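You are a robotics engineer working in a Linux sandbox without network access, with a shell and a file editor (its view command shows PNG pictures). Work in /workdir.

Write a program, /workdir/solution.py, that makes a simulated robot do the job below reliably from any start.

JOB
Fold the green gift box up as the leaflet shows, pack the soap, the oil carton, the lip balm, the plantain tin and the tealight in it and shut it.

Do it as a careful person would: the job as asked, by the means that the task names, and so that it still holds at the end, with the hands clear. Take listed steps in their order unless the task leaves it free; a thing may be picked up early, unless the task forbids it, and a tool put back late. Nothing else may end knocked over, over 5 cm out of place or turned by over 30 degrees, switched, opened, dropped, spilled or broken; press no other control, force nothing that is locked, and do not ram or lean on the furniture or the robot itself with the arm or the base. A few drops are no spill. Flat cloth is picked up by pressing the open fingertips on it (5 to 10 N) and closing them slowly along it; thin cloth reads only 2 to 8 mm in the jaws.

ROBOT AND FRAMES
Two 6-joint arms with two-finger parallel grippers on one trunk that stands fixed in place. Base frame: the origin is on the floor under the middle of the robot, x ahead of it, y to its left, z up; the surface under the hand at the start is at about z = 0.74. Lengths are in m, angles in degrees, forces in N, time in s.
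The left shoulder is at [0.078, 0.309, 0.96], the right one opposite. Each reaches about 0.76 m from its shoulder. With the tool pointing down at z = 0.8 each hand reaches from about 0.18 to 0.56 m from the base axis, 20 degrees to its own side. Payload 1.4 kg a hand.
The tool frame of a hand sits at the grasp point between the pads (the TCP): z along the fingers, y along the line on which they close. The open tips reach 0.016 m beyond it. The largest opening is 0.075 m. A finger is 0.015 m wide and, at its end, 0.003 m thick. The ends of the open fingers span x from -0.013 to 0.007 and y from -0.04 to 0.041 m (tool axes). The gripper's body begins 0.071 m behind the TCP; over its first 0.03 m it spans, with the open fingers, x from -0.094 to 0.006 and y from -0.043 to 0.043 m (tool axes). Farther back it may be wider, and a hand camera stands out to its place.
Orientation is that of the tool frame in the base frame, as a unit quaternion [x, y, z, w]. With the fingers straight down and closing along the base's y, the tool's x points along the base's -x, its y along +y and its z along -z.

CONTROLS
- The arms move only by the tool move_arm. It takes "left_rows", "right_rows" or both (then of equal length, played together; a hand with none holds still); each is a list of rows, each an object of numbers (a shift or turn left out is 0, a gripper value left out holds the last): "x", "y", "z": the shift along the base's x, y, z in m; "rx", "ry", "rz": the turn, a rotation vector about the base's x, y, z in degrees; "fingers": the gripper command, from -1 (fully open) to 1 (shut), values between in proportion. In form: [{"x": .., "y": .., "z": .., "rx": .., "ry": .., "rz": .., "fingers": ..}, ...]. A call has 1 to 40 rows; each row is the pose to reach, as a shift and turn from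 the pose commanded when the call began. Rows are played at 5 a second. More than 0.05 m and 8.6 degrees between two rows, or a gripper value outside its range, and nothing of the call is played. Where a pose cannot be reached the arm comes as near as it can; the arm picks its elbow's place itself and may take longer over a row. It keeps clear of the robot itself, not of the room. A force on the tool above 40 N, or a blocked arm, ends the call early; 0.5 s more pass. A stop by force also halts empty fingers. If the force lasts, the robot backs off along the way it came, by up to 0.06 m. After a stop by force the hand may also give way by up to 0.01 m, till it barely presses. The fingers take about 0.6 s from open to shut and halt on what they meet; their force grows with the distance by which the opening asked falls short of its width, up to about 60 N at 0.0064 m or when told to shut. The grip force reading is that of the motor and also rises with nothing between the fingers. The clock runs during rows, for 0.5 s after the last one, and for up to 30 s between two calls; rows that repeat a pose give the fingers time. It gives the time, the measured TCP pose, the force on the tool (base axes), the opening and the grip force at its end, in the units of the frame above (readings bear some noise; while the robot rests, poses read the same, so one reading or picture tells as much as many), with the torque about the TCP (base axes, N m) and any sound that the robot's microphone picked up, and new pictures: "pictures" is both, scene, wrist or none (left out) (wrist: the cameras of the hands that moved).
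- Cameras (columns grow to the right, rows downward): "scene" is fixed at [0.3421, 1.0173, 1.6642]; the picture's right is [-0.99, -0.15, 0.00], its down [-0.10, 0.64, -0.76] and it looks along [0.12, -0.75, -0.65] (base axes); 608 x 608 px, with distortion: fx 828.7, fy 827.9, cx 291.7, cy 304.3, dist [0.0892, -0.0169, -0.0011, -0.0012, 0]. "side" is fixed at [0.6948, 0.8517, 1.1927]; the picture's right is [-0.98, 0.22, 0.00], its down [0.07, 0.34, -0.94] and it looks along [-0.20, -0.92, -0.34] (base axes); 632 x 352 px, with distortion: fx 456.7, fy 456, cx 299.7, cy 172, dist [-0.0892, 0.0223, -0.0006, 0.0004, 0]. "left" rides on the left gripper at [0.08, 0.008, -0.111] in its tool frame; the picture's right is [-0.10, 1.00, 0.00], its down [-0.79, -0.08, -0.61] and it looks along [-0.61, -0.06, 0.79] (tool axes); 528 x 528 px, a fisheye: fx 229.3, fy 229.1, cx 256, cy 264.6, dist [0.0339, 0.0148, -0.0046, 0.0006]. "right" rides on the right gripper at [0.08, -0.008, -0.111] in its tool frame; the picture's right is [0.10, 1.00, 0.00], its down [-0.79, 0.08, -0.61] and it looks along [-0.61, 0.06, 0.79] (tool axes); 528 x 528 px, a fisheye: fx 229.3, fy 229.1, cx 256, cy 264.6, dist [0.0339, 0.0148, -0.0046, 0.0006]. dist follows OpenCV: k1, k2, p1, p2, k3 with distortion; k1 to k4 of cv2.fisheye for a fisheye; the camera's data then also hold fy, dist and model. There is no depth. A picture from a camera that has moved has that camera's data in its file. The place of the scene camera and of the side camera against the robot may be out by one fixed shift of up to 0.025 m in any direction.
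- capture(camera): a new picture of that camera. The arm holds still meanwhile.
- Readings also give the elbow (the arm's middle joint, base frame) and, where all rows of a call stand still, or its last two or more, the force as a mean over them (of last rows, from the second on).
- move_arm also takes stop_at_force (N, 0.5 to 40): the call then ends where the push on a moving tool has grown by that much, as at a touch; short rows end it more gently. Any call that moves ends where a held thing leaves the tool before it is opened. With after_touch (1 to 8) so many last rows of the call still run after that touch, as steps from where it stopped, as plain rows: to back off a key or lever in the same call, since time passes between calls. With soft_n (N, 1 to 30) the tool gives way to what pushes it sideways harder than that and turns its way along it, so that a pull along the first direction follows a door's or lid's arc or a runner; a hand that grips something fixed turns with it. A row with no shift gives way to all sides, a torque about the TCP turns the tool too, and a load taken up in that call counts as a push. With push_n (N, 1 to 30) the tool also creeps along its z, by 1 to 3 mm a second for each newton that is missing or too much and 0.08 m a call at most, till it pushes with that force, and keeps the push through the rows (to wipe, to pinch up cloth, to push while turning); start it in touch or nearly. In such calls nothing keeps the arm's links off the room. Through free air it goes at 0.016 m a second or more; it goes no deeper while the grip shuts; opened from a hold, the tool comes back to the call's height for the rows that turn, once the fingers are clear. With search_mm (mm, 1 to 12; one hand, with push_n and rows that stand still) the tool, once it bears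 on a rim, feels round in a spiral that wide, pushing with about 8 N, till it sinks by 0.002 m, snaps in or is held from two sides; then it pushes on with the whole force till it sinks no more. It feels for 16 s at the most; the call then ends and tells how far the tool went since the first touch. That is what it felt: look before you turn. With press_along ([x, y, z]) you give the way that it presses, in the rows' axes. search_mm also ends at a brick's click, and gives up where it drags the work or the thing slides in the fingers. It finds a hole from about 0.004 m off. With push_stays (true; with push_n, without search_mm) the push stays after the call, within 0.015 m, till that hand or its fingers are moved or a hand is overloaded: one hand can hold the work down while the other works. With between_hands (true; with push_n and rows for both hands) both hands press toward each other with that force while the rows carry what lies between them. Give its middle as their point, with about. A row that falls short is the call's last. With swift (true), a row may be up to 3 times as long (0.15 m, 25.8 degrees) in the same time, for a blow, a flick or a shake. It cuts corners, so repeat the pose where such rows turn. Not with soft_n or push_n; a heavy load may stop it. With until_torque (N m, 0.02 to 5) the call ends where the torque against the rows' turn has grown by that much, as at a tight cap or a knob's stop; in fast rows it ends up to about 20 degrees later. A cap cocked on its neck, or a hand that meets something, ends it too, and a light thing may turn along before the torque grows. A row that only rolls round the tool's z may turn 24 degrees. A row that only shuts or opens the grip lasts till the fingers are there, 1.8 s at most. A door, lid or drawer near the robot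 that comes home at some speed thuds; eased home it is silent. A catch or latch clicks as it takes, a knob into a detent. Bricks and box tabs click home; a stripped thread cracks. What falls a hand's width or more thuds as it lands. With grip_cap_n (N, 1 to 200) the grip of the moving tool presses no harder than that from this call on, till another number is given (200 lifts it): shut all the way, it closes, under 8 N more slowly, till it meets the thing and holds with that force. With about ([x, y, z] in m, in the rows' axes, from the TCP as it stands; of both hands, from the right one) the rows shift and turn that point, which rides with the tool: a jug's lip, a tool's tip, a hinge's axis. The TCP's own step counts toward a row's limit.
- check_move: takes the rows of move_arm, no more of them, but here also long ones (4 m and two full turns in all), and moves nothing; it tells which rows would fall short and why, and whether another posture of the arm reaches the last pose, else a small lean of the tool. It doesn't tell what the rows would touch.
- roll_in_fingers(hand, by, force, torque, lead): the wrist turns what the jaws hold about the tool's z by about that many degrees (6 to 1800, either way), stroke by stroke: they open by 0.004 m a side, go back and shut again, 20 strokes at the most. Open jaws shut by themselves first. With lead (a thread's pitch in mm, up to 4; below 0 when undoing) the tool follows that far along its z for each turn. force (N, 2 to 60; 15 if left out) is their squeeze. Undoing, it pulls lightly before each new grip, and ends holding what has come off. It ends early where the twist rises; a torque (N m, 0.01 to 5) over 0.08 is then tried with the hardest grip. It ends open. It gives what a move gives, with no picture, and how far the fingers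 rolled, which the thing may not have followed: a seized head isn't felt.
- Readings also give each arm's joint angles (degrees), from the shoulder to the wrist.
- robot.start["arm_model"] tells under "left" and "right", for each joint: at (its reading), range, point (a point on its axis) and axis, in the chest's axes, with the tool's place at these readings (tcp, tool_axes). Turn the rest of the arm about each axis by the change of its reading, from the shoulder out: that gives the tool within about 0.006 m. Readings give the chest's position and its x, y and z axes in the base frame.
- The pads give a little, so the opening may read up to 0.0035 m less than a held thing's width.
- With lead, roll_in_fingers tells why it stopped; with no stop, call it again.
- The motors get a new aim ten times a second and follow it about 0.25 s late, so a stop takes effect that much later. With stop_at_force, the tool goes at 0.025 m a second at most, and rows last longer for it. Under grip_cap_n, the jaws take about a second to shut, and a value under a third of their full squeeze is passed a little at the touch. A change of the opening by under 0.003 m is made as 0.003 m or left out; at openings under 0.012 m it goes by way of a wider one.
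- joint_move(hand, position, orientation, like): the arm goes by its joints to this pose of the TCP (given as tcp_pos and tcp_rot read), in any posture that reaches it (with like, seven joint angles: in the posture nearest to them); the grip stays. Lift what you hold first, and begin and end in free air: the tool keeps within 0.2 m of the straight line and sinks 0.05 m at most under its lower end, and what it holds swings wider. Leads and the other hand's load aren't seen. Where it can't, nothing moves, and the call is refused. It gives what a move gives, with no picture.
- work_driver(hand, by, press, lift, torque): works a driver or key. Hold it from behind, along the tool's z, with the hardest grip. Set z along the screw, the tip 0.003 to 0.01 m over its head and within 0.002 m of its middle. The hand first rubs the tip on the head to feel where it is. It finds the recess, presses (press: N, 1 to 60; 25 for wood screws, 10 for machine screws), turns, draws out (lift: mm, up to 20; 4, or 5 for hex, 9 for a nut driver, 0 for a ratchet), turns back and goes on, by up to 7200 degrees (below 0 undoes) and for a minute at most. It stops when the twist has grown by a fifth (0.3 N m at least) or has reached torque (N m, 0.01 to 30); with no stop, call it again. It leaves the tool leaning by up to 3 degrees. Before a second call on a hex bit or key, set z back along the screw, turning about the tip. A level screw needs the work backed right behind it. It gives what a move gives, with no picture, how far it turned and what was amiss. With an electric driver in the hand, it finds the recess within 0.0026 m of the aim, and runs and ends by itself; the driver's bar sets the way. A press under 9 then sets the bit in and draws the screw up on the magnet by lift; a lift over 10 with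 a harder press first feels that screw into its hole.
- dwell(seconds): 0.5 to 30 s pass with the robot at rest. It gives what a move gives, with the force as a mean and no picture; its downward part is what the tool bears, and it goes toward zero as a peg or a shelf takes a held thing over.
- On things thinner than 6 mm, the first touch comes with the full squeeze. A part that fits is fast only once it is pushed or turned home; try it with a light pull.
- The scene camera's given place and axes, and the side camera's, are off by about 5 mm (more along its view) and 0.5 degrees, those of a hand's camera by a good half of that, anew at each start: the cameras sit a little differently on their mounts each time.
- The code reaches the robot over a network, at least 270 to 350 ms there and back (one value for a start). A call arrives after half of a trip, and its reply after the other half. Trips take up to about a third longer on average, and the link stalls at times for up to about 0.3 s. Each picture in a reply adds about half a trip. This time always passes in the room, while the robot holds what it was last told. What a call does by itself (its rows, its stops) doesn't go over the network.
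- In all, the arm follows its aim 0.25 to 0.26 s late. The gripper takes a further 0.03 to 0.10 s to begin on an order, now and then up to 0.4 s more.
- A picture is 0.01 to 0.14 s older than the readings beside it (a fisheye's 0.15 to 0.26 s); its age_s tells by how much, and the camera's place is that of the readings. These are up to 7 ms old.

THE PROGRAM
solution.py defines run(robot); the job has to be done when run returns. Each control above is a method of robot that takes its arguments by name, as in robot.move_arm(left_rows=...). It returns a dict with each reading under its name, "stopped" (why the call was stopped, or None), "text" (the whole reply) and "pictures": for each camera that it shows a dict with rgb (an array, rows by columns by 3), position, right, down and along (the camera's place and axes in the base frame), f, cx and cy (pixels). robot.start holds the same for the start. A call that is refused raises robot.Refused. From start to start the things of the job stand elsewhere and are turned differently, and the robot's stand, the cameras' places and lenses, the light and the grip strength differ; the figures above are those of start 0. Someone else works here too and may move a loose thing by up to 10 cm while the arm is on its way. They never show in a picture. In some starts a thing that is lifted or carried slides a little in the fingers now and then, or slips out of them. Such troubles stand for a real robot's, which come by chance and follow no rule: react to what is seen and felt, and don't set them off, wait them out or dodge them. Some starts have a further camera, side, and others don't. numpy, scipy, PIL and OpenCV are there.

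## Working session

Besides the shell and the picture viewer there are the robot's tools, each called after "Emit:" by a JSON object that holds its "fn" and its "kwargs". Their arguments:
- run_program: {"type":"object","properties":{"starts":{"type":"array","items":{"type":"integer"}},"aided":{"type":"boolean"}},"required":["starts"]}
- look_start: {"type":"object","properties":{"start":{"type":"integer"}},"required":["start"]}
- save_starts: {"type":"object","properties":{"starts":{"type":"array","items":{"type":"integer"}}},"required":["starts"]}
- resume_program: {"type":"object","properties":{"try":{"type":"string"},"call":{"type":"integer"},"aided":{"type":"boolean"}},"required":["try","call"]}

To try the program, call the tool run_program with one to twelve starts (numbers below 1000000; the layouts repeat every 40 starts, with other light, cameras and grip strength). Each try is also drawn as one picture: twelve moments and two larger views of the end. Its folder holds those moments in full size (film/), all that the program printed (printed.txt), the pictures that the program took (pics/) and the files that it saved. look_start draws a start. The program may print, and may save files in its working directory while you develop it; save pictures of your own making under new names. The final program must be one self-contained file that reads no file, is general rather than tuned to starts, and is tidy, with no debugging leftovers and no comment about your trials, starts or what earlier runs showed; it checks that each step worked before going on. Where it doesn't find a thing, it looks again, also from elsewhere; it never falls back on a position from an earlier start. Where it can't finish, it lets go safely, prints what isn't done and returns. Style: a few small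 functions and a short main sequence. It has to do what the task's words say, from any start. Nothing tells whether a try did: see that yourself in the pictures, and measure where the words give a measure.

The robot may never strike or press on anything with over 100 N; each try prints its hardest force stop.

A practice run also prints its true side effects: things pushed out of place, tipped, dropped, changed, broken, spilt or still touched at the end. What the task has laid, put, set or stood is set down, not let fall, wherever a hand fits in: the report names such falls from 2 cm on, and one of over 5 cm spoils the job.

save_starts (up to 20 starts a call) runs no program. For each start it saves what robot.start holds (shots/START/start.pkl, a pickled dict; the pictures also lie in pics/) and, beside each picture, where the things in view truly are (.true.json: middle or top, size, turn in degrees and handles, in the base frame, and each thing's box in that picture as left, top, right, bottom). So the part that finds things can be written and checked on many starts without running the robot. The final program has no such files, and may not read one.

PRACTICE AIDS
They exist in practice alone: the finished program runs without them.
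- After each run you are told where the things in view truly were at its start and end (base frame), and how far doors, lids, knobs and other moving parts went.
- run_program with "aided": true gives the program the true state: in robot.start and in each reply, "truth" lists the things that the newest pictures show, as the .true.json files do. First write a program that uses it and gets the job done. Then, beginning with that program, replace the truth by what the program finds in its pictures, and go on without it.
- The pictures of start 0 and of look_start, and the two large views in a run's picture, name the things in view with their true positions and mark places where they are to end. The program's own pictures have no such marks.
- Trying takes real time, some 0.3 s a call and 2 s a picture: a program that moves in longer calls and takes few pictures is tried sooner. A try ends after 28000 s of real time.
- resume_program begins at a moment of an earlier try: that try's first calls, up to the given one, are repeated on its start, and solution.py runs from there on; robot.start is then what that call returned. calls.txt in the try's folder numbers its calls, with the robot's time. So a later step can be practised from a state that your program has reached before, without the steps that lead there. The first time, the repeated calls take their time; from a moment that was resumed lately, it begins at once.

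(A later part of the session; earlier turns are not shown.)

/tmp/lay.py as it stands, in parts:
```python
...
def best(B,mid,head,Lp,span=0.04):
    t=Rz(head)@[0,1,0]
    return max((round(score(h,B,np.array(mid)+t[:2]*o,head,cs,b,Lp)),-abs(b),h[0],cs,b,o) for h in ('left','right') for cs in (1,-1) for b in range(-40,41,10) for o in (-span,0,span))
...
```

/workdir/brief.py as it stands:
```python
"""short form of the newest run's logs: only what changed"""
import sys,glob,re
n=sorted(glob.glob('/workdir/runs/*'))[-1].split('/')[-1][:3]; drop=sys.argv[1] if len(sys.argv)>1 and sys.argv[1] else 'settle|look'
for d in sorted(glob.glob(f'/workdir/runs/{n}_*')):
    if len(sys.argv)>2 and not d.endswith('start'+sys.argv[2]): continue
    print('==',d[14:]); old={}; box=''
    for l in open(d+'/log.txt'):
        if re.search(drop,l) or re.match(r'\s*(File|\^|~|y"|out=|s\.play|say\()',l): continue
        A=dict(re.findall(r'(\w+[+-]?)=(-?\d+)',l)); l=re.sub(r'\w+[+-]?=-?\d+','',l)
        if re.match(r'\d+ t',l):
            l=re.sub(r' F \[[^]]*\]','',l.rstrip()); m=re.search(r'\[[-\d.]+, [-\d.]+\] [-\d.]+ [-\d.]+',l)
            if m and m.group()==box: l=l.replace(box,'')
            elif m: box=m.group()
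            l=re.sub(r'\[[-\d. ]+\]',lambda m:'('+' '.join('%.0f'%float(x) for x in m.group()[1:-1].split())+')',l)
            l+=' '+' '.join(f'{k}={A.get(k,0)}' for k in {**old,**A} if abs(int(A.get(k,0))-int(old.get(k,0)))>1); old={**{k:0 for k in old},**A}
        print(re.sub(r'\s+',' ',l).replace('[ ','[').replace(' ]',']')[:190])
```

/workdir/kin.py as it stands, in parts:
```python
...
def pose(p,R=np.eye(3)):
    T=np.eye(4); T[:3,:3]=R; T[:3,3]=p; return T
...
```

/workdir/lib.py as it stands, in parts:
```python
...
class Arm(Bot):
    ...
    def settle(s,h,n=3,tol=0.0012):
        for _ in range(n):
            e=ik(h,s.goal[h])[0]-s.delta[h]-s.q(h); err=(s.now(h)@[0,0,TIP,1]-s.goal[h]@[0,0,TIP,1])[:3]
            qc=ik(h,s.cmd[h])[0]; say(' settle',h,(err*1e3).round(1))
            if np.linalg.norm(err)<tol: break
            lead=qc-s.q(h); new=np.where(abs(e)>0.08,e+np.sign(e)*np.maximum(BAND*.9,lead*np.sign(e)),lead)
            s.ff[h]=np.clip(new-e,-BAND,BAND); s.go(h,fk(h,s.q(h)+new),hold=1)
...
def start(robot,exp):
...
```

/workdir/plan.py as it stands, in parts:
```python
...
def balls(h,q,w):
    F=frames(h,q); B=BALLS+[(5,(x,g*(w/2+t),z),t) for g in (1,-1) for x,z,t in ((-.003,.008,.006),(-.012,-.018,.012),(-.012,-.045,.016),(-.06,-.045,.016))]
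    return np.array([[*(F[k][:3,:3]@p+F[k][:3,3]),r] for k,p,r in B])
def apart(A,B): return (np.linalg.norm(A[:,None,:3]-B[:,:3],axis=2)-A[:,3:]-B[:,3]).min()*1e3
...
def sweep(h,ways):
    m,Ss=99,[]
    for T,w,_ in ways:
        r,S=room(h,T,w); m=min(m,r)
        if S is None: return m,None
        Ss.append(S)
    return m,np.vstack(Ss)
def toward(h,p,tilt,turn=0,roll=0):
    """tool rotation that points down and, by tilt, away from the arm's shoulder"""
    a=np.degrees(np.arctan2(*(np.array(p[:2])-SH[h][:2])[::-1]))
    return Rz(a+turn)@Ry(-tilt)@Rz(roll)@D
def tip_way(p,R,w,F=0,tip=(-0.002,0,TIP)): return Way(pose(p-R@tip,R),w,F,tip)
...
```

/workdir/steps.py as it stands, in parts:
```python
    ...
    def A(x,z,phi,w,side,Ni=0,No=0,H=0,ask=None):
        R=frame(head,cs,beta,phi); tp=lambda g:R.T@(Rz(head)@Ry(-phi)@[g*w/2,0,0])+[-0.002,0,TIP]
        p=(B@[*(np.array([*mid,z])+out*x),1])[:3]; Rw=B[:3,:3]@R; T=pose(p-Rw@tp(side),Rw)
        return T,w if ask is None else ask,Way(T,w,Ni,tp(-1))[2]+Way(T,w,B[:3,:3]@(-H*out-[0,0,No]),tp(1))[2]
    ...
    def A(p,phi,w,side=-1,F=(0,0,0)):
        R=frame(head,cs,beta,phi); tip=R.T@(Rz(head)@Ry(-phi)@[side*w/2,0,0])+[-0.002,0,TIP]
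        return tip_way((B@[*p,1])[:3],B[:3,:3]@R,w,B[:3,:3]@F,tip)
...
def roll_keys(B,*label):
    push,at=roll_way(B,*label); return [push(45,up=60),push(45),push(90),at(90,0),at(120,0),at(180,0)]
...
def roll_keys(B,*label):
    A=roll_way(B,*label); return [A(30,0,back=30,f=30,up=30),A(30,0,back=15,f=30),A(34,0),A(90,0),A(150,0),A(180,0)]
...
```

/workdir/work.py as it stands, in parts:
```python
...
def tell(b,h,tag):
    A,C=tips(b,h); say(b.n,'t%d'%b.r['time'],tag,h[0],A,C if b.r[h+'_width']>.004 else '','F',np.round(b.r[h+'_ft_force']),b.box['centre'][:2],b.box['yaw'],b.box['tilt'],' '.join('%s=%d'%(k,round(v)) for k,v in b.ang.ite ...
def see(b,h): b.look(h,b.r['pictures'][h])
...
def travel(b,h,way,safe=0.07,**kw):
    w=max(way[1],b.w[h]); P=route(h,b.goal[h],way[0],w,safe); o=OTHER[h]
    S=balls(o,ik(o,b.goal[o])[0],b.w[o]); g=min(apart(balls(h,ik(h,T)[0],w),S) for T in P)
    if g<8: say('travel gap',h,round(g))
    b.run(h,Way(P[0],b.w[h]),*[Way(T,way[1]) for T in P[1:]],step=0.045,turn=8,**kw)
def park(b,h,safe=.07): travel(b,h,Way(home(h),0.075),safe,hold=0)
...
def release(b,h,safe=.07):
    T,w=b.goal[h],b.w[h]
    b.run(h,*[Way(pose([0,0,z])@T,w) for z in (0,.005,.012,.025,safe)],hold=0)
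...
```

```bash
cd /workdir; python3 brief.py 'settle|look'
```

```text
== 048_start34
resumed /workdir/runs/036_start34/snaps.pkl 142 
shift right -1 0 25 
145 t476 pinch w2.5 r (-106 -5 19) [0.44, 0.06] 168.0 0 wing-=87 side-=90 flap=86 wing+=90 bear+=-9 side+=84 fear+=-10
148 t484 moved r (-128 -6 74) (-87 -6 73) [0.408, 0.014] -180.0 0 side-=82
plan side- right [-0.1015 0.] -1 -30 20 
150 t495 rest r (-156 -2 56) (-81 -1 56) 
153 t505 squash d43 to145 w25.5/26.4 g0.8 r (-81 -6 23) (-63 -6 5) side-=138 bear-=-7 fear-=-7
154 t510 flat r (-97 -5 10) (-69 -5 5) side-=136 bear-=-3 fear-=-2
155 t513 rest r (-164 -6 61) (-89 -4 60) [0.423, 0.016] 179.0 0 side-=82
158 t523 squash d43 to145 w25.3/26.4 g0.7 r (-81 -6 21) (-63 -7 3) side-=138 bear-=-8 fear-=-8
159 t528 flat r (-99 -7 9) (-71 -7 4) [0.423, 0.015] 179.0 0 side-=119 bear-=-2 fear-=-2
160 t532 rest r (-167 -8 62) (-92 -7 61) [0.439, 0.017] 178.0 0 side-=82
margin right -4.1553204477109915 
STOP 163 stopped in row 19 (right hand): the force on the tool passed its limit at 40 N (the readings are from after the stop); the commanded pose is now the measured one 
fail stop stopped in row 19 (right hand): the force on the tool passed 
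margin right -2.750821092446543 
168 t551 rest r (-174 -24 60) (-99 -22 60) [0.464, 0.03] 176.0 0 
margin right -21.683025716624726 
171 t566 squash d43 to145 w27.2/26.4 g0.1 r (-82 -4 23) (-62 -4 5) [0.471, 0.036] 176.0 0 side-=137 bear-=-7 fear-=-7
margin right -21.412009937008314 
172 t571 flat r (-99 -6 11) (-70 -6 6) bear-=-3 fear-=-3
173 t574 rest r (-170 -11 60) (-95 -11 58) [0.484, 0.036] 176.0 0 side-=82
margin right -42.664119400240395 
176 t584 squash d43 to145 w26.2/26.4 g0.1 r (-88 -8 20) (-68 -7 4) [0.482, 0.035] 176.0 0 side-=131
margin right -42.72068612535651 
177 t589 flat r (-98 -6 9) (-68 -5 3) [0.483, 0.035] 176.0 0 
178 t593 rest r (-165 -6 58) (-91 -6 57) [0.498, 0.036] 175.0 0 side-=82
margin right -53.1144852789307 
181 t602 squash d43 to145 w27.0/26.4 g0.1 r (-91 -11 18) (-69 -10 2) [0.494, 0.033] 175.0 0 side-=128
margin right -52.90984257096443 
182 t608 flat r (-96 -7 7) (-69 -7 2) side-=135
183 t611 rest r (-166 -4 61) (-91 -3 60) [0.512, 0.035] 174.0 0 side-=82
margin right -63.24691368631097 
186 t621 squash d43 to145 w26.2/26.4 g0.2 r (-107 -21 18) (-86 -20 2) [0.51, 0.034] 175.0 0 side-=113
margin right -63.30306942221164 
187 t626 flat r (-112 -16 8) (-84 -17 1) [0.511, 0.034] 175.0 0 side-=90
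188 t630 rest r (-162 -0 60) (-86 -3 60) [0.524, 0.039] 176.0 0 side-=82
margin right -81.23073398149172 
STOP 191 stopped in row 18 (right hand): the force on the tool passed its limit at 40 N (the readings are from after the stop); the commanded pose is now the measured one 
fail stop stopped in row 18 (right hand): the force on the tool passed 
margin right -9.106007436918773 
plan side+ right [0.1015 -0.04] 1 40 -100 
plan top left [-0.02 0.1155] -1 -30 20 
197 t656 rest l (-23 165 63) (-23 90 63) [0.527, 0.038] 177.0 0 fear+=-3
202 t673 lift w52.0 g3.4 l (-20 144 40) (-21 108 3) [0.527, 0.039] 177.0 0 top=38 inner=14
203 t676 rest l (-16 160 74) (-15 85 73) [0.525, 0.039] 178.0 0 fear+=-5 top=13 inner=-1
```

```bash
cd /workdir; cat > solution.py <<'E'
import sys; sys.path.insert(0,'/workdir')
from steps import *
def run(robot): start(robot,exp)
def exp(b):
    h,o='right','left'; S=balls(o,ik(o,b.goal[o])[0],.01); p=(b.B@[-.08,.061,.056,1])[:3]; best=[]
    for tilt,turn,roll in itertools.product((15,25,35,45),(-60,-40,-20,0,20),(-90,-60,-30,0,30,60,90)):
        R=toward(h,p,tilt,turn,roll); m,Sh=sweep(h,[tip_way(p,R,0),tip_way(p+[0,0,.03],R,0)])
        if m>0: best.append((min(m,apart(S,Sh)-22,25)-tilt*.1,tilt,turn,roll))
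    say(max(best)); R=toward(h,p,*max(best)[1:]); A=lambda z,N=0:tip_way(p+[0,0,z],R,0,N)
    release(b,h,.09); travel(b,h,A(.03),.09,hold=2,pic='wrist'); see(b,h)
    b.run(h,A(.008),step=.01); b.settle(h,2); tell(b,h,'over')
    for N in (2,6,10,15,20,25,30):
        b.run(h,A(0,N),hold=2,pic='scene' if N==20 else 'none'); tell(b,h,'N%d'%N)
    b.run(h,A(0,10),A(.04),hold=1); park(b,h,.1)
    b.run(o,Way(b.goal[o],.03),hold=3,grip_cap_n=200); tell(b,o,'open'); release(b,o,.08); park(b,o,.1); b.cap('scene'); tell(b,o,'end')
E
```

```text
(no output)
```

Emit:
{"fn": "resume_program", "kwargs": {"try": "045_start34", "call": 247, "aided": true}}

```text
start 34: the program ran to its end; ended at 846 s after 2 calls; force stops 0; side effects: gift box front is still touched; gift box inner is still touched; picture: runs/049_start34/film.png
truly, at the start (base frame, m): green gift box middle [0.405, 0.019, 0.741], turned 167.0 degrees; soap middle [0.338, 0.381, 0.75], turned -9.0 degrees; green gift box inside top [0.405, 0.017, 0.743], turned 167.0 degrees; oil carton middle [0.383, -0.374, 0.751], turned -83.0 degrees; lip balm middle [0.336, -0.292, 0.751], turned 177.0 degrees; plantain tin middle [0.372, 0.285, 0.749], turned -25.0 degrees; tealight middle [0.435, 0.294, 0.748], turned -90.0 degrees; green gift box right back ear middle [0.262, -0.04, 0.741], turned to 0.0 degrees (shut 90.0, open 0.0); green gift box right lid wing middle [0.251, -0.13, 0.741], turned to 0.0 degrees (shut 90.0, open 0.0); green gift box right front ear middle [0.304, 0.138, 0.741], turned to -0.0 degrees (shut 90.0, open 0.0); green gift box back wall middle [0.384, -0.07, 0.741], turned to -0.0 degrees (shut 90.0, open 0.0); green gift box right side middle [0.282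, 0.048, 0.741], turned to 0.0 degrees (shut 90.0, open 0.0); green gift box lid middle [0.364, -0.154, 0.741], turned to 0.0 degrees (shut 90.0, open 0.0); green gift box wall top middle [0.433, 0.134, 0.741], turned to -0.0 degrees (shut 90.0, open 0.0); green gift box front wall middle [0.426, 0.107, 0.741], turned to -0.0 degrees (shut 90.0, open 0.0); green gift box inner wall middle [0.439, 0.161, 0.741], turned to 0.0 degrees (shut 90.0, open 0.0)
truly, at the end (base frame, m): green gift box middle [0.427, 0.01, 0.741], turned -180.0 degrees; soap middle [0.338, 0.381, 0.75], turned -9.0 degrees; green gift box inside top [0.427, 0.008, 0.743], turned -180.0 degrees; oil carton middle [0.383, -0.374, 0.751], turned -83.0 degrees; lip balm middle [0.337, -0.3, 0.751], turned 176.0 degrees; plantain tin middle [0.372, 0.285, 0.749], turned -25.0 degrees; tealight middle [0.435, 0.294, 0.748], turned -90.0 degrees; green gift box inner wall middle [0.427, 0.07, 0.77], turned to 121.1 degrees (shut 90.0, open 0.0); green gift box front wall middle [0.427, 0.076, 0.766], turned to 90.6 degrees (shut 90.0, open 0.0); green gift box wall top middle [0.427, 0.073, 0.792], turned to 58.2 degrees (shut 90.0, open 0.0); green gift box left front ear middle [0.5, 0.073, 0.767], turned to 90.0 degrees (shut 90.0, open 0.0); green gift box right front ear middle [0.354, 0.073, 0.767], turned to 90.0 degrees (shut 90.0, open 0.0); green gift box right back ear middle [0.353, -0.058, 0.767], turned to 81.3 degrees (shut 90.0, open 0.0); green gift box right side middle [0.325, 0.009, 0.766], turned to 87.8 degrees (shut 90.0, open 0.0); green gift box back wall middle [0.428, -0.081, 0.742], turned to 0.1 degrees (shut 90.0, open 0.0); green gift box left side middle [0.53,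 0.01, 0.766], turned to 87.8 degrees (shut 90.0, open 0.0)
truly, parts that move: green gift box right back ear turns from 90 (shut) to 0 (open) degrees: 0 at the start, 0 to 81.4 on the way, 81.3 at the end; green gift box right lid wing turns from 90 (shut) to 0 (open) degrees: 0 at the start, 0 to 86.5 on the way, 86.5 at the end; green gift box right front ear turns from 90 (shut) to 0 (open) degrees: -0 at the start, -0 to 95.2 on the way, 90 at the end; green gift box back wall turns from 90 (shut) to 0 (open) degrees: -0 at the start, -0.2 to 0.2 on the way, 0.1 at the end; green gift box right side turns from 90 (shut) to 0 (open) degrees: 0 at the start, 0 to 87.8 on the way, 87.8 at the end; green gift box lid turns from 90 (shut) to 0 (open) degrees: 0 at the start, -0.1 to 0.1 on the way, -0.1 at the end; green gift box wall top turns from 90 (shut) to 0 (open) degrees: -0 at the start, -0 to 58.2 on the way, 58.2 at the end; green gift box front wall turns from 90 (shut) to 0 (open) degrees: -0 at the start, -0 to 91.5 on the way, 90.6 at the end
```

```bash
cd /workdir; python3 brief.py 'settle|look'
```

```text
== 049_start34
resumed /workdir/runs/045_start34/snaps.pkl 248 
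(np.float64(-34.45827711287063), 45, -60, 90) 
travel gap right -30 
NOTE 250 ['right hand out of reach, approached as far as the arm can: row 7 (row 7: the arm would meet the other arm; short by 0.011 m and 8.0 degrees)'] 
STOP 250 None 
Exception: stop 
 
```

```bash
cd /workdir; cat > /tmp/fe4.py <<'E'
import sys; sys.path.insert(0,'/workdir')
import os; os.chdir('/tmp')
from steps import *
ang={'side+':80,'side-':80,'wing+':87,'wing-':87,'flap':87,'fear-':82,'fear+':82,'bear-':82,'bear+':82}
for x,y in ((.39,0),(.42,0)):
  B=pose([x,y,TABLE]); res=[]
  for h in HANDS:
    o=OTHER[h]; P=[]
    for u2,tilt,turn,roll in itertools.product((-.08,-.05,.05,.08),(0,15,30,45),(-60,-30,0,30,60),(-90,-45,0,45,90)):
        p=(B@[u2,.061,.056,1])[:3]; R=toward(o,p,tilt,turn,roll); m,Sh=sweep(o,[tip_way(p,R,0),tip_way(p+[0,0,.03],R,0)])
        if m>10: P.append((m,Sh,(u2,tilt,turn,roll)))
    for cs,beta,u in itertools.product((1,-1),range(-30,31,15),(-.055,-.03,0,.03,.055)):
        if beta*cs<-25: continue
        K_=roll_keys(B,cs,beta,u); m,S=sweep(h,K_)
        if m<10: continue
        S=sweep(h,K_[-1:])[1]
        r=max((min(m,m2,apart(S,Sh)-22,25)-l[1]*.1-abs(beta)*.1,l,round(m),round(m2),round(apart(S,Sh))) for m2,Sh,l in P)
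        res.append((round(r[0]),h,cs,beta,u,*r[1:]))
  for r in sorted(res)[::-1][:8]: print(x,r)
E
python3 /tmp/fe4.py
```

```text
0.39 (19, 'left', -1, -30, -0.055, (0.08, 30, 60, 0), 28, 37, 51)
0.39 (17, 'left', -1, -15, -0.055, (0.08, 45, 60, -45), 52, 43, 45)
0.39 (17, 'left', -1, -30, -0.03, (0.08, 45, 60, -45), 53, 43, 47)
0.39 (8, 'left', -1, -30, 0, (0.08, 45, 60, -90), 62, 32, 38)
0.39 (7, 'left', -1, -15, -0.03, (0.08, 45, 60, -90), 77, 32, 35)
0.39 (-1, 'left', -1, 0, 0.055, (-0.08, 45, 0, -90), 43, 20, 26)
0.39 (-1, 'left', -1, 0, -0.055, (0.08, 45, 60, -90), 79, 32, 26)
0.39 (-11, 'left', -1, 15, 0, (-0.08, 45, 0, -90), 19, 20, 17)
0.42 (18, 'left', -1, -30, -0.055, (0.08, 45, 60, 0), 56, 50, 54)
0.42 (8, 'left', -1, -30, -0.03, (0.05, 45, 60, -90), 62, 32, 38)
0.42 (5, 'left', -1, -15, -0.055, (0.05, 45, 60, -90), 79, 32, 33)
0.42 (4, 'left', -1, 0, 0.055, (-0.08, 45, 0, 45), 12, 12, 30)
0.42 (-15, 'left', -1, -15, -0.03, (0.05, 45, 60, -90), 79, 32, 13)
0.42 (-16, 'left', -1, 0, 0.03, (-0.08, 45, 0, -90), 41, 47, 10)
0.42 (-16, 'left', -1, 0, -0.055, (0.05, 45, 60, -90), 72, 32, 11)
0.42 (-21, 'left', -1, -30, 0, (0.05, 45, 60, -90), 62, 32, 9)
```

```bash
cd /workdir; ls; wc -l *.py; cat solution.py
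```

```text
__pycache__
box.py
brief.py
cam.py
coll.py
finger.py
fit0.py
kin.py
last.sh
lib.py
mock.py
mont.py
ops.py
ops_anchor.py
pics
plan.py
runs
shots
solution.py
start0
steps.py
v
work.py
   98 box.py
   16 brief.py
   47 cam.py
   30 coll.py
   24 finger.py
   48 fit0.py
   42 kin.py
  159 lib.py
   25 mock.py
   11 mont.py
   57 ops.py
   57 ops_anchor.py
   73 plan.py
   15 solution.py
  368 steps.py
  102 work.py
 1172 total
import sys; sys.path.insert(0,'/workdir')
from steps import *
def run(robot): start(robot,exp)
def exp(b):
    h,o='right','left'; S=balls(o,ik(o,b.goal[o])[0],.01); p=(b.B@[-.08,.061,.056,1])[:3]; best=[]
    for tilt,turn,roll in itertools.product((15,25,35,45),(-60,-40,-20,0,20),(-90,-60,-30,0,30,60,90)):
        R=toward(h,p,tilt,turn,roll); m,Sh=sweep(h,[tip_way(p,R,0),tip_way(p+[0,0,.03],R,0)])
        if m>0: best.append((min(m,apart(S,Sh)-22,25)-tilt*.1,tilt,turn,roll))
    say(max(best)); R=toward(h,p,*max(best)[1:]); A=lambda z,N=0:tip_way(p+[0,0,z],R,0,N)
    release(b,h,.09); travel(b,h,A(.03),.09,hold=2,pic='wrist'); see(b,h)
    b.run(h,A(.008),step=.01); b.settle(h,2); tell(b,h,'over')
    for N in (2,6,10,15,20,25,30):
        b.run(h,A(0,N),hold=2,pic='scene' if N==20 else 'none'); tell(b,h,'N%d'%N)
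    b.run(h,A(0,10),A(.04),hold=1); park(b,h,.1)
    b.run(o,Way(b.goal[o],.03),hold=3,grip_cap_n=200); tell(b,o,'open'); release(b,o,.08); park(b,o,.1); b.cap('scene'); tell(b,o,'end')
```

```bash
cd /workdir; cat lib.py; cat plan.py
```

```text
import numpy as np, pickle, time, re
from scipy.spatial.transform import Rotation as Rot
from kin import *
np.set_printoptions(precision=4,suppress=True,linewidth=200)
HANDS=('left','right')
def rv(R): return Rot.from_matrix(R).as_rotvec(degrees=True)
def rm(v): return Rot.from_rotvec(v,degrees=True).as_matrix()
def read(r,h): return pose(r[h+'_tcp_pos'],Rot.from_quat(r[h+'_tcp_rot']).as_matrix())
def lerp(A,B,s): return pose(A[:3,3]+s*(B[:3,3]-A[:3,3]),rm(s*rv(B[:3,:3]@A[:3,:3].T))@A[:3,:3])
def dist(A,B): return np.linalg.norm(A[:3,3]-B[:3,3]),np.linalg.norm(rv(A[:3,:3]@B[:3,:3].T))
class Bot:
    def __init__(s,robot):
        s.robot=robot; s.r=robot.start; s.cmd={h:read(s.r,h) for h in HANDS}; s.log=[]; s.n=0; s.parts={}
    def dense(s,h,ways,step,turn):
        out=[]; A=s.cmd[h]
        for B in ways:
            d,a=dist(A,B); n=int(max(d/step,a/turn))+1
            out+=[lerp(A,B,k/n) for k in range(1,n+1)]; A=B
        return out
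    def play(s,paths,f=None,pic='none',**kw):
        n=max(len(p) for p in paths.values()); f=f or {}
        paths={h:(p+[p[-1]]*n)[:n] for h,p in paths.items()}
        f={h:(list(g)+[g[-1]]*n)[:n] if np.ndim(g) else [g]*n for h,g in f.items()}
        k=0
        while k<n:
            args={}
            for h,p in paths.items():
                p=p[k:k+40]; C=s.cmd[h]
                args[h+'_rows']=[dict(zip(['x','y','z','rx','ry','rz'],map(float,np.r_[T[:3,3]-C[:3,3],rv(T[:3,:3]@C[:3,:3].T)]))) for T in p]
                if h in f:
                    for r,v in zip(args[h+'_rows'],f[h][k:]): r['fingers']=float(v)
                s.cmd[h]=p[-1]
            s.note(s.robot.move_arm(**args,pictures=pic if k+40>=n else 'none',**kw))
            extra=[l for l in s.r['text'].split('\n') if not l.startswith(('left_','right_','chest','time','left joints allow','right joints allow','stops so far'))]
            if extra and not s.r['stopped']: say('NOTE',s.n,extra)
            if s.r['stopped'] and 'held thing' in s.r['stopped']:
                say('STOP',s.n,s.r['stopped'][:30]); m=re.search(r'row (\d+)',s.r['stopped']); k=max(0,min(n-1,k+(int(m.group(1))-2 if m else 39)))
                for h in paths:
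                    s.cmd[h]=read(s.r,h); paths[h][k:k]=[lerp(s.cmd[h],paths[h][k],t) for t in (.15,.35,.55,.8)]
                    if h in f: f[h][k:k]=[f[h][k]]*4
                n+=4; continue
            if s.r['stopped'] or 'out of reach' in s.r['text']:
                say('STOP',s.n,s.r['stopped']); raise Exception('stop')
            k+=40
        return s.r
    def note(s,r):
        s.r={**s.r,**r}; r=s.r; s.n+=1
        for t in r.get('truth',[]): s.parts[t['name'].replace('green gift box','').strip() or 'box']=t
        s.log.append(dict(r,n=s.n,cmd={h:c.copy() for h,c in s.cmd.items()},pictures={k:{a:b for a,b in v.items() if a!='rgb'} for k,v in r['pictures'].items()}))
    def go(s,h,*ways,f=None,pic='none',step=0.035,turn=7,hold=1,**kw):
        p=s.dense(h,ways,step,turn)
        return s.play({h:p+[p[-1]]*hold},None if f is None else {h:f},pic,**kw)
    def cap(s,c):
        r=s.robot.capture(camera=c); s.note(r); return r['pictures'][c]
    def save(s): pickle.dump(s.log,open('log.pkl','wb'))
from box import *
import cam
BAND=np.array([0.45,1.3,0.9,0.65,0.55,0.7])
TIP=0.016
_log=[]
def say(*a):
    open('log.txt','a').write(' '.join(str(x) for x in a)+'\n')
class Arm(Bot):
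    def __init__(s,robot):
        super().__init__(robot)
        s.delta={h:np.zeros(6) for h in HANDS}; s.ff={h:np.zeros(6) for h in HANDS}; s.goal={h:s.cmd[h] for h in HANDS}
        s.mount={h:np.zeros(3) for h in HANDS}; s.ang={}; s.B=np.eye(4); s.truth(s.r)
    def truth(s,r):
        pts=[]
        for t in r.get('truth',[]):
            n=t['name'].replace('green gift box','').strip()
            if n in TRUE and 'now' in t: s.ang[TRUE[n]]=t['now']
            if n=='': s.box=t; s.B=pose([*t['centre'][:2],TABLE],Rz(t['yaw']-180))
    def note(s,r): super().note(r); s.truth(r)
    def q(s,h): return ik(h,read(s.r,h))[0]
    def now(s,h): return fk(h,s.q(h)+s.delta[h])
    def look(s,h,c=None):
        c=c or s.cap(h); Tr=read(s.r,h); M=np.linalg.inv(Tr)@camT(c)@s.mount[h]; q=s.q(h)
        f=lambda x:stack(np.linalg.inv(fk(h,q+x)@M)@s.B,s.ang)
        first=not s.delta[h].any()
        x,cov,n,m=fit([(c,f)],s.delta[h],np.eye(6)*(9 if first else .5),(25,20,12,7,4,3,2) if first else (10,6,4,3,2))
        s.delta[h]=x; say('look',h,x.round(1),n,m); cv2.imwrite(f'look{s.n:03d}_{h}.png',draw(c,f(x)))
    def plan(s,h,ways,step=0.03,turn=6,comp=1):
        out=[]; A=s.goal[h]; qp=ik(h,A)[0]; worst=99
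        for Bn in ways:
            d,a=dist(A,Bn); n=int(max(d/step,a/turn))+1
            for k in range(1,n+1):
                q,m=ik(h,lerp(A,Bn,k/n)); worst=min(worst,m); dq=q-qp; qp=q
                s.ff[h]=np.clip(s.ff[h]+dq*6,-BAND,BAND)*comp
                out.append(fk(h,q-s.delta[h]+s.ff[h]))
            A=Bn
        if worst<3: say('margin',h,worst)
        s.goal[h]=A
        return s.dense(h,out,0.048,8.3)
    def move(s,h,*ways,f=None,pic='none',step=0.03,turn=6,hold=1,**kw):
        p=s.plan(h,ways,step,turn)
        s.play({h:p+[p[-1]]*hold},None if f is None else {h:f},pic,**kw)
        if pic=='wrist': s.look(h,s.r['pictures'][h])
    def settle(s,h,n=3,tol=0.0012):
        for _ in range(n):
            e=ik(h,s.goal[h])[0]-s.delta[h]-s.q(h); err=(s.now(h)@[0,0,TIP,1]-s.goal[h]@[0,0,TIP,1])[:3]
            qc=ik(h,s.cmd[h])[0]; say(' settle',h,(err*1e3).round(1))
            if np.linalg.norm(err)<tol: break
            lead=qc-s.q(h); new=np.where(abs(e)>0.08,e+np.sign(e)*np.maximum(BAND*.9,lead*np.sign(e)),lead)
            s.ff[h]=np.clip(new-e,-BAND,BAND); s.go(h,fk(h,s.q(h)+new),hold=1)
    def at(s,p,R,tip=(0,0,TIP)):
        return s.B@pose(np.array(p)-R@tip,R)
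    def tip(s,h,tip=(0,0,TIP)): return ((np.linalg.inv(s.B)@s.now(h)@[*tip,1])[:3]*1e3).round(1)
    def tell(s,h,tag='',tip=(0,0,TIP)):
        say(s.n,tag,h[0],'tip',s.tip(h,tip),'F',np.round(s.r[h+'_ft_force'],1),'w',s.r[h+'_width'],'box',s.box['centre'],s.box['yaw'],s.box['tilt'],{k:v for k,v in s.ang.items() if abs(v)>0.5})
K=np.radians([80,80,80,30,10,10.])
FLEX=np.zeros(6)
def Way(T,w,N=0,tip=(0,0,TIP)):
    F=np.array([0,0,-N]) if np.ndim(N)==0 else np.array(N,float)
    return T,w,np.r_[F,np.cross(T[:3,:3]@tip,F)]
def run_ways(s,h,*ways,pic='none',step=0.03,turn=6,hold=1,comp=1,**kw):
    A,wa,La=s.goal[h],s.w[h],s.load[h]; rows=[];fs=[]; worst=99; C=s.cmd[h]
    aim=lambda q,L:q-s.delta[h]+(jac(h,q).T@L)*(1/K+FLEX)
    qp=ik(h,A)[0]
    for Bn,wb,Lb in ways:
        d,a=dist(A,Bn); n=int(max(d/step,a/turn,np.linalg.norm((Lb-La)[:3])/4,abs(wb-wa)/0.03))+1
        for k in range(1,n+1):
            t=k/n; q,m=ik(h,lerp(A,Bn,t)); worst=min(worst,m)
            s.ff[h]=np.clip(s.ff[h]+(q-qp)*6,-BAND,BAND)*comp; qp=q
            T=fk(h,aim(q,La+t*(Lb-La))+s.ff[h]); d,a=dist(C,T); m=int(max(d/0.048,a/8.3))+1
            rows+=[lerp(C,T,j/m) for j in range(1,m+1)]; fs+=[np.clip(1-(wa+t*(wb-wa))/0.0375,-1,1)]*m; C=T
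        A,wa,La=Bn,wb,Lb
    if worst<3: say('margin',h,worst)
    s.goal[h],s.w[h],s.load[h]=A,wa,La
    s.play({h:rows+[rows[-1]]*hold},{h:fs},pic,**kw)
Arm.run=run_ways
def true_cam(s,h,c):
    Tr=read(s.r,h); M=np.linalg.inv(Tr)@camT(c)@s.mount[h]; T0=s.now(h)
    g=lambda x:T0@pose(x[:3]*1e-3,rm(x[3:]))
    x,cov,n,m=fit([(c,lambda x:stack(np.linalg.inv(g(x)@M)@s.B,s.ang))],np.zeros(6),np.diag([100,100,100,4,4,4.]),(14,10,6,4,3,2))
    return g(x),n
Arm.true_cam=true_cam
import copy, glob
KEEP=('w','load','cmd','delta','ff','goal','mount','ang','B','n','box')
def _snap(fn):
    def g(s,*a,**k):
        out=fn(s,*a,**k); s.snaps[s.n]=(s.r['time'],s.r['left_tcp_pos'],s.r['right_tcp_pos'],copy.deepcopy({k:getattr(s,k) for k in KEEP})); return out
    return g
for _n in ('run','move','settle','look','cap','go'): setattr(Arm,_n,_snap(getattr(Arm,_n)))
def start(robot,exp):
    b=Arm(robot); b.snaps={}; b.w={h:0.075 for h in HANDS}; b.load={h:np.zeros(6) for h in HANDS}; 
    if robot.start['time']==0:
        import finger
        for h in HANDS:
            c=robot.start['pictures'][h]; M=np.linalg.inv(read(robot.start,h))@camT(c); b.mount[h]=np.linalg.inv(M)@finger.mount(c,M,robot.start[h+'_width'])[0]
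    if robot.start['time']>0:
        for f in sorted(glob.glob('/workdir/runs/*/snaps.pkl'))[::-1]:
            S=pickle.load(open(f,'rb')); hit=[v for v in S.values() if v[0]==robot.start['time'] and np.allclose(v[1],robot.start['left_tcp_pos'],atol=3e-4) and np.allclose(v[2],robot.start['right_tcp_pos'],atol=3e-4)]
            if hit: b.__dict__.update(hit[-1][3]); say('resumed',f,b.n); break
        else: raise Exception('no snapshot')
    try: exp(b)
    except Exception:
        import traceback; say(traceback.format_exc()[-500:])
    finally: b.save(); pickle.dump(b.snaps,open('snaps.pkl','wb'))
from lib import *
import itertools
OTHER={'left':'right','right':'left'}
def sind(a): return np.sin(np.radians(a))
def cosd(a): return np.cos(np.radians(a))
def hand_points(w):
    """corners of the fingers' bases, the body and the camera, in the tool frame"""
    return np.array([[x,g*(w*500+26),-55] for g in (1,-1) for x in (6,-88)]+[[x,y,-71] for x in (-94,6) for y in (-43,43)]+[[100,0,-100]])/1e3
BALLS=[(1,(0,0,.13),.045),(2,(.03,0,.04),.05),(2,(.11,0,.06),.04),(2,(.18,0,.06),.04),(3,(0,0,0),.065),(3,(0,0,-.037),.065),(4,(0,0,0),.065),
       (5,(-.044,0,-.11),.035),(5,(-.07,.025,-.07),.025),(5,(-.07,-.025,-.07),.025),(5,(-.015,.025,-.07),.025),(5,(-.015,-.025,-.07),.025),(5,(.03,0,-.12),.015),(5,(.08,0,-.115),.025)]
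def balls(h,q,w):
    F=frames(h,q); B=BALLS+[(5,(x,g*(w/2+t),z),t) for g in (1,-1) for x,z,t in ((-.003,.008,.006),(-.012,-.018,.012),(-.012,-.045,.016),(-.06,-.045,.016))]
    return np.array([[*(F[k][:3,:3]@p+F[k][:3,3]),r] for k,p,r in B])
def apart(A,B): return (np.linalg.norm(A[:,None,:3]-B[:,:3],axis=2)-A[:,3:]-B[:,3]).min()*1e3
def room(h,T,w):
    """the least margin of a pose (degrees to a joint's end, mm to the table or the trunk), and the arm's shape"""
    q,m=ik(h,T)
    if m<0: return m,None
    P=hand_points(w)@T[:3,:3].T+T[:3,3]; S=balls(h,q,w); hi=S[4:][S[4:,2]>0.83]
    return min(m*2,(P[:,2].min()-TABLE-0.005)*1e3,(hi[:,0]-hi[:,3]-0.145).min()*1e3),S
def sweep(h,ways):
    m,Ss=99,[]
    for T,w,_ in ways:
        r,S=room(h,T,w); m=min(m,r)
        if S is None: return m,None
        Ss.append(S)
    return m,np.vstack(Ss)
def toward(h,p,tilt,turn=0,roll=0):
    """tool rotation that points down and, by tilt, away from the arm's shoulder"""
    a=np.degrees(np.arctan2(*(np.array(p[:2])-SH[h][:2])[::-1]))
    return Rz(a+turn)@Ry(-tilt)@Rz(roll)@D
def tip_way(p,R,w,F=0,tip=(-0.002,0,TIP)): return Way(pose(p-R@tip,R),w,F,tip)
def holds(h,B,spots):
    out=[]
    for s,tilt,turn,roll in itertools.product(spots,(15,30,42),(-35,0,35),(-60,0,60)):
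        p=(B@[*s,CARD,1])[:3]; R=toward(h,p,tilt,turn,roll); m,S=sweep(h,[tip_way(p,R,0)])
        if m>5: out.append((m,S,(s,R),tilt*.05+abs(roll)*.02+abs(turn)*.02))
    return out
def pair(B,works,spots,enough=25):
    """works: (hand, key poses, cost, label). Gives the best of them with a place for the other hand to hold"""
    best=(-999,); H={}; W=[]
    for h,ways,cost,label in works:
        m,S=sweep(h,ways)
        if m>0: W.append((min(m,enough)-cost,m,S,h,cost,label))
    for top,m,S,h,cost,label in sorted(W,key=lambda x:-x[0]):
        if top<=best[0]: break
        if h not in H: H[h]=holds(OTHER[h],B,spots)
        for mh,Sh,hold,ch in H[h]:
            g=apart(S,Sh); s=min(m,mh,g,enough)-cost-ch
            if s>best[0]: best=(s,h,label,hold,(round(m),round(mh),round(g)))
    return best
def frame(head,cs,beta,phi): return Rz(head)@Ry(-phi)@Rx(beta)@Rz(90*cs)@D
def pusher(B,mid,head,cs,beta,gamma=5):
    out=Rz(head)@[1,0,0]
    def A(x,z,w,N=0,H=0,g=gamma):
        R=frame(head,cs,beta,-g); tip=R.T@(Rz(head)@Ry(g)@[w/2,0,0])+[-0.002,0,TIP]
        return tip_way((B@[*(np.array([*mid,z])+out*x),1])[:3],B[:3,:3]@R,w,B[:3,:3]@(-H*out-[0,0,N]),tip)
    return A
def fold_works(B,mid,head,L,span):
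    for h,cs,beta,o in itertools.product(HANDS,(1,-1),range(-40,41,10),(-span,0,span)):
        if beta*cs>-25:
            m=np.array(mid)+(Rz(head)@[0,o,0])[:2]; A=pusher(B,m,head,cs,beta)
            yield h,[A(L+.01,0,.075),A(L+.01,.04,.075),A(-.03,.012,.035)],abs(beta)*.1+abs(o)*60,(m,cs,beta)
FLOOR=[(u,v) for u in (-.04,0,.04) for v in (-.05,.05)]
if __name__=='__main__':
    import sys,time; sys.path.insert(0,'/tmp')
    from lay import L as LAY
    for s,T in enumerate(LAY):
        b=T['green gift box']; B=pose([*b['centre'][:2],.74],Rz(b['yaw']-180)); t=time.time(); o=[]
        for mid,head,L,span,spots in (((-.1015,0),180,.0476,.04,FLOOR),((.1015,0),0,.0476,.04,FLOOR),((0,-.2386),-90,.0374,.06,[(u,-.135) for u in (-.07,0,.07)])):
            r=pair(B,fold_works(B,mid,head,L,span),spots)
            o.append('%4d'%r[0]+(' %s%+d b%3d %-15s'%(r[1][0],*r[2][1:],str(r[4]).replace(' ','')) if len(r)>1 else ' '*25))
        print('%2d %.2f %5.2f %3d'%(s,*b['centre'][:2],b['yaw']%360-180),*o,'%.1f'%(time.time()-t))
```

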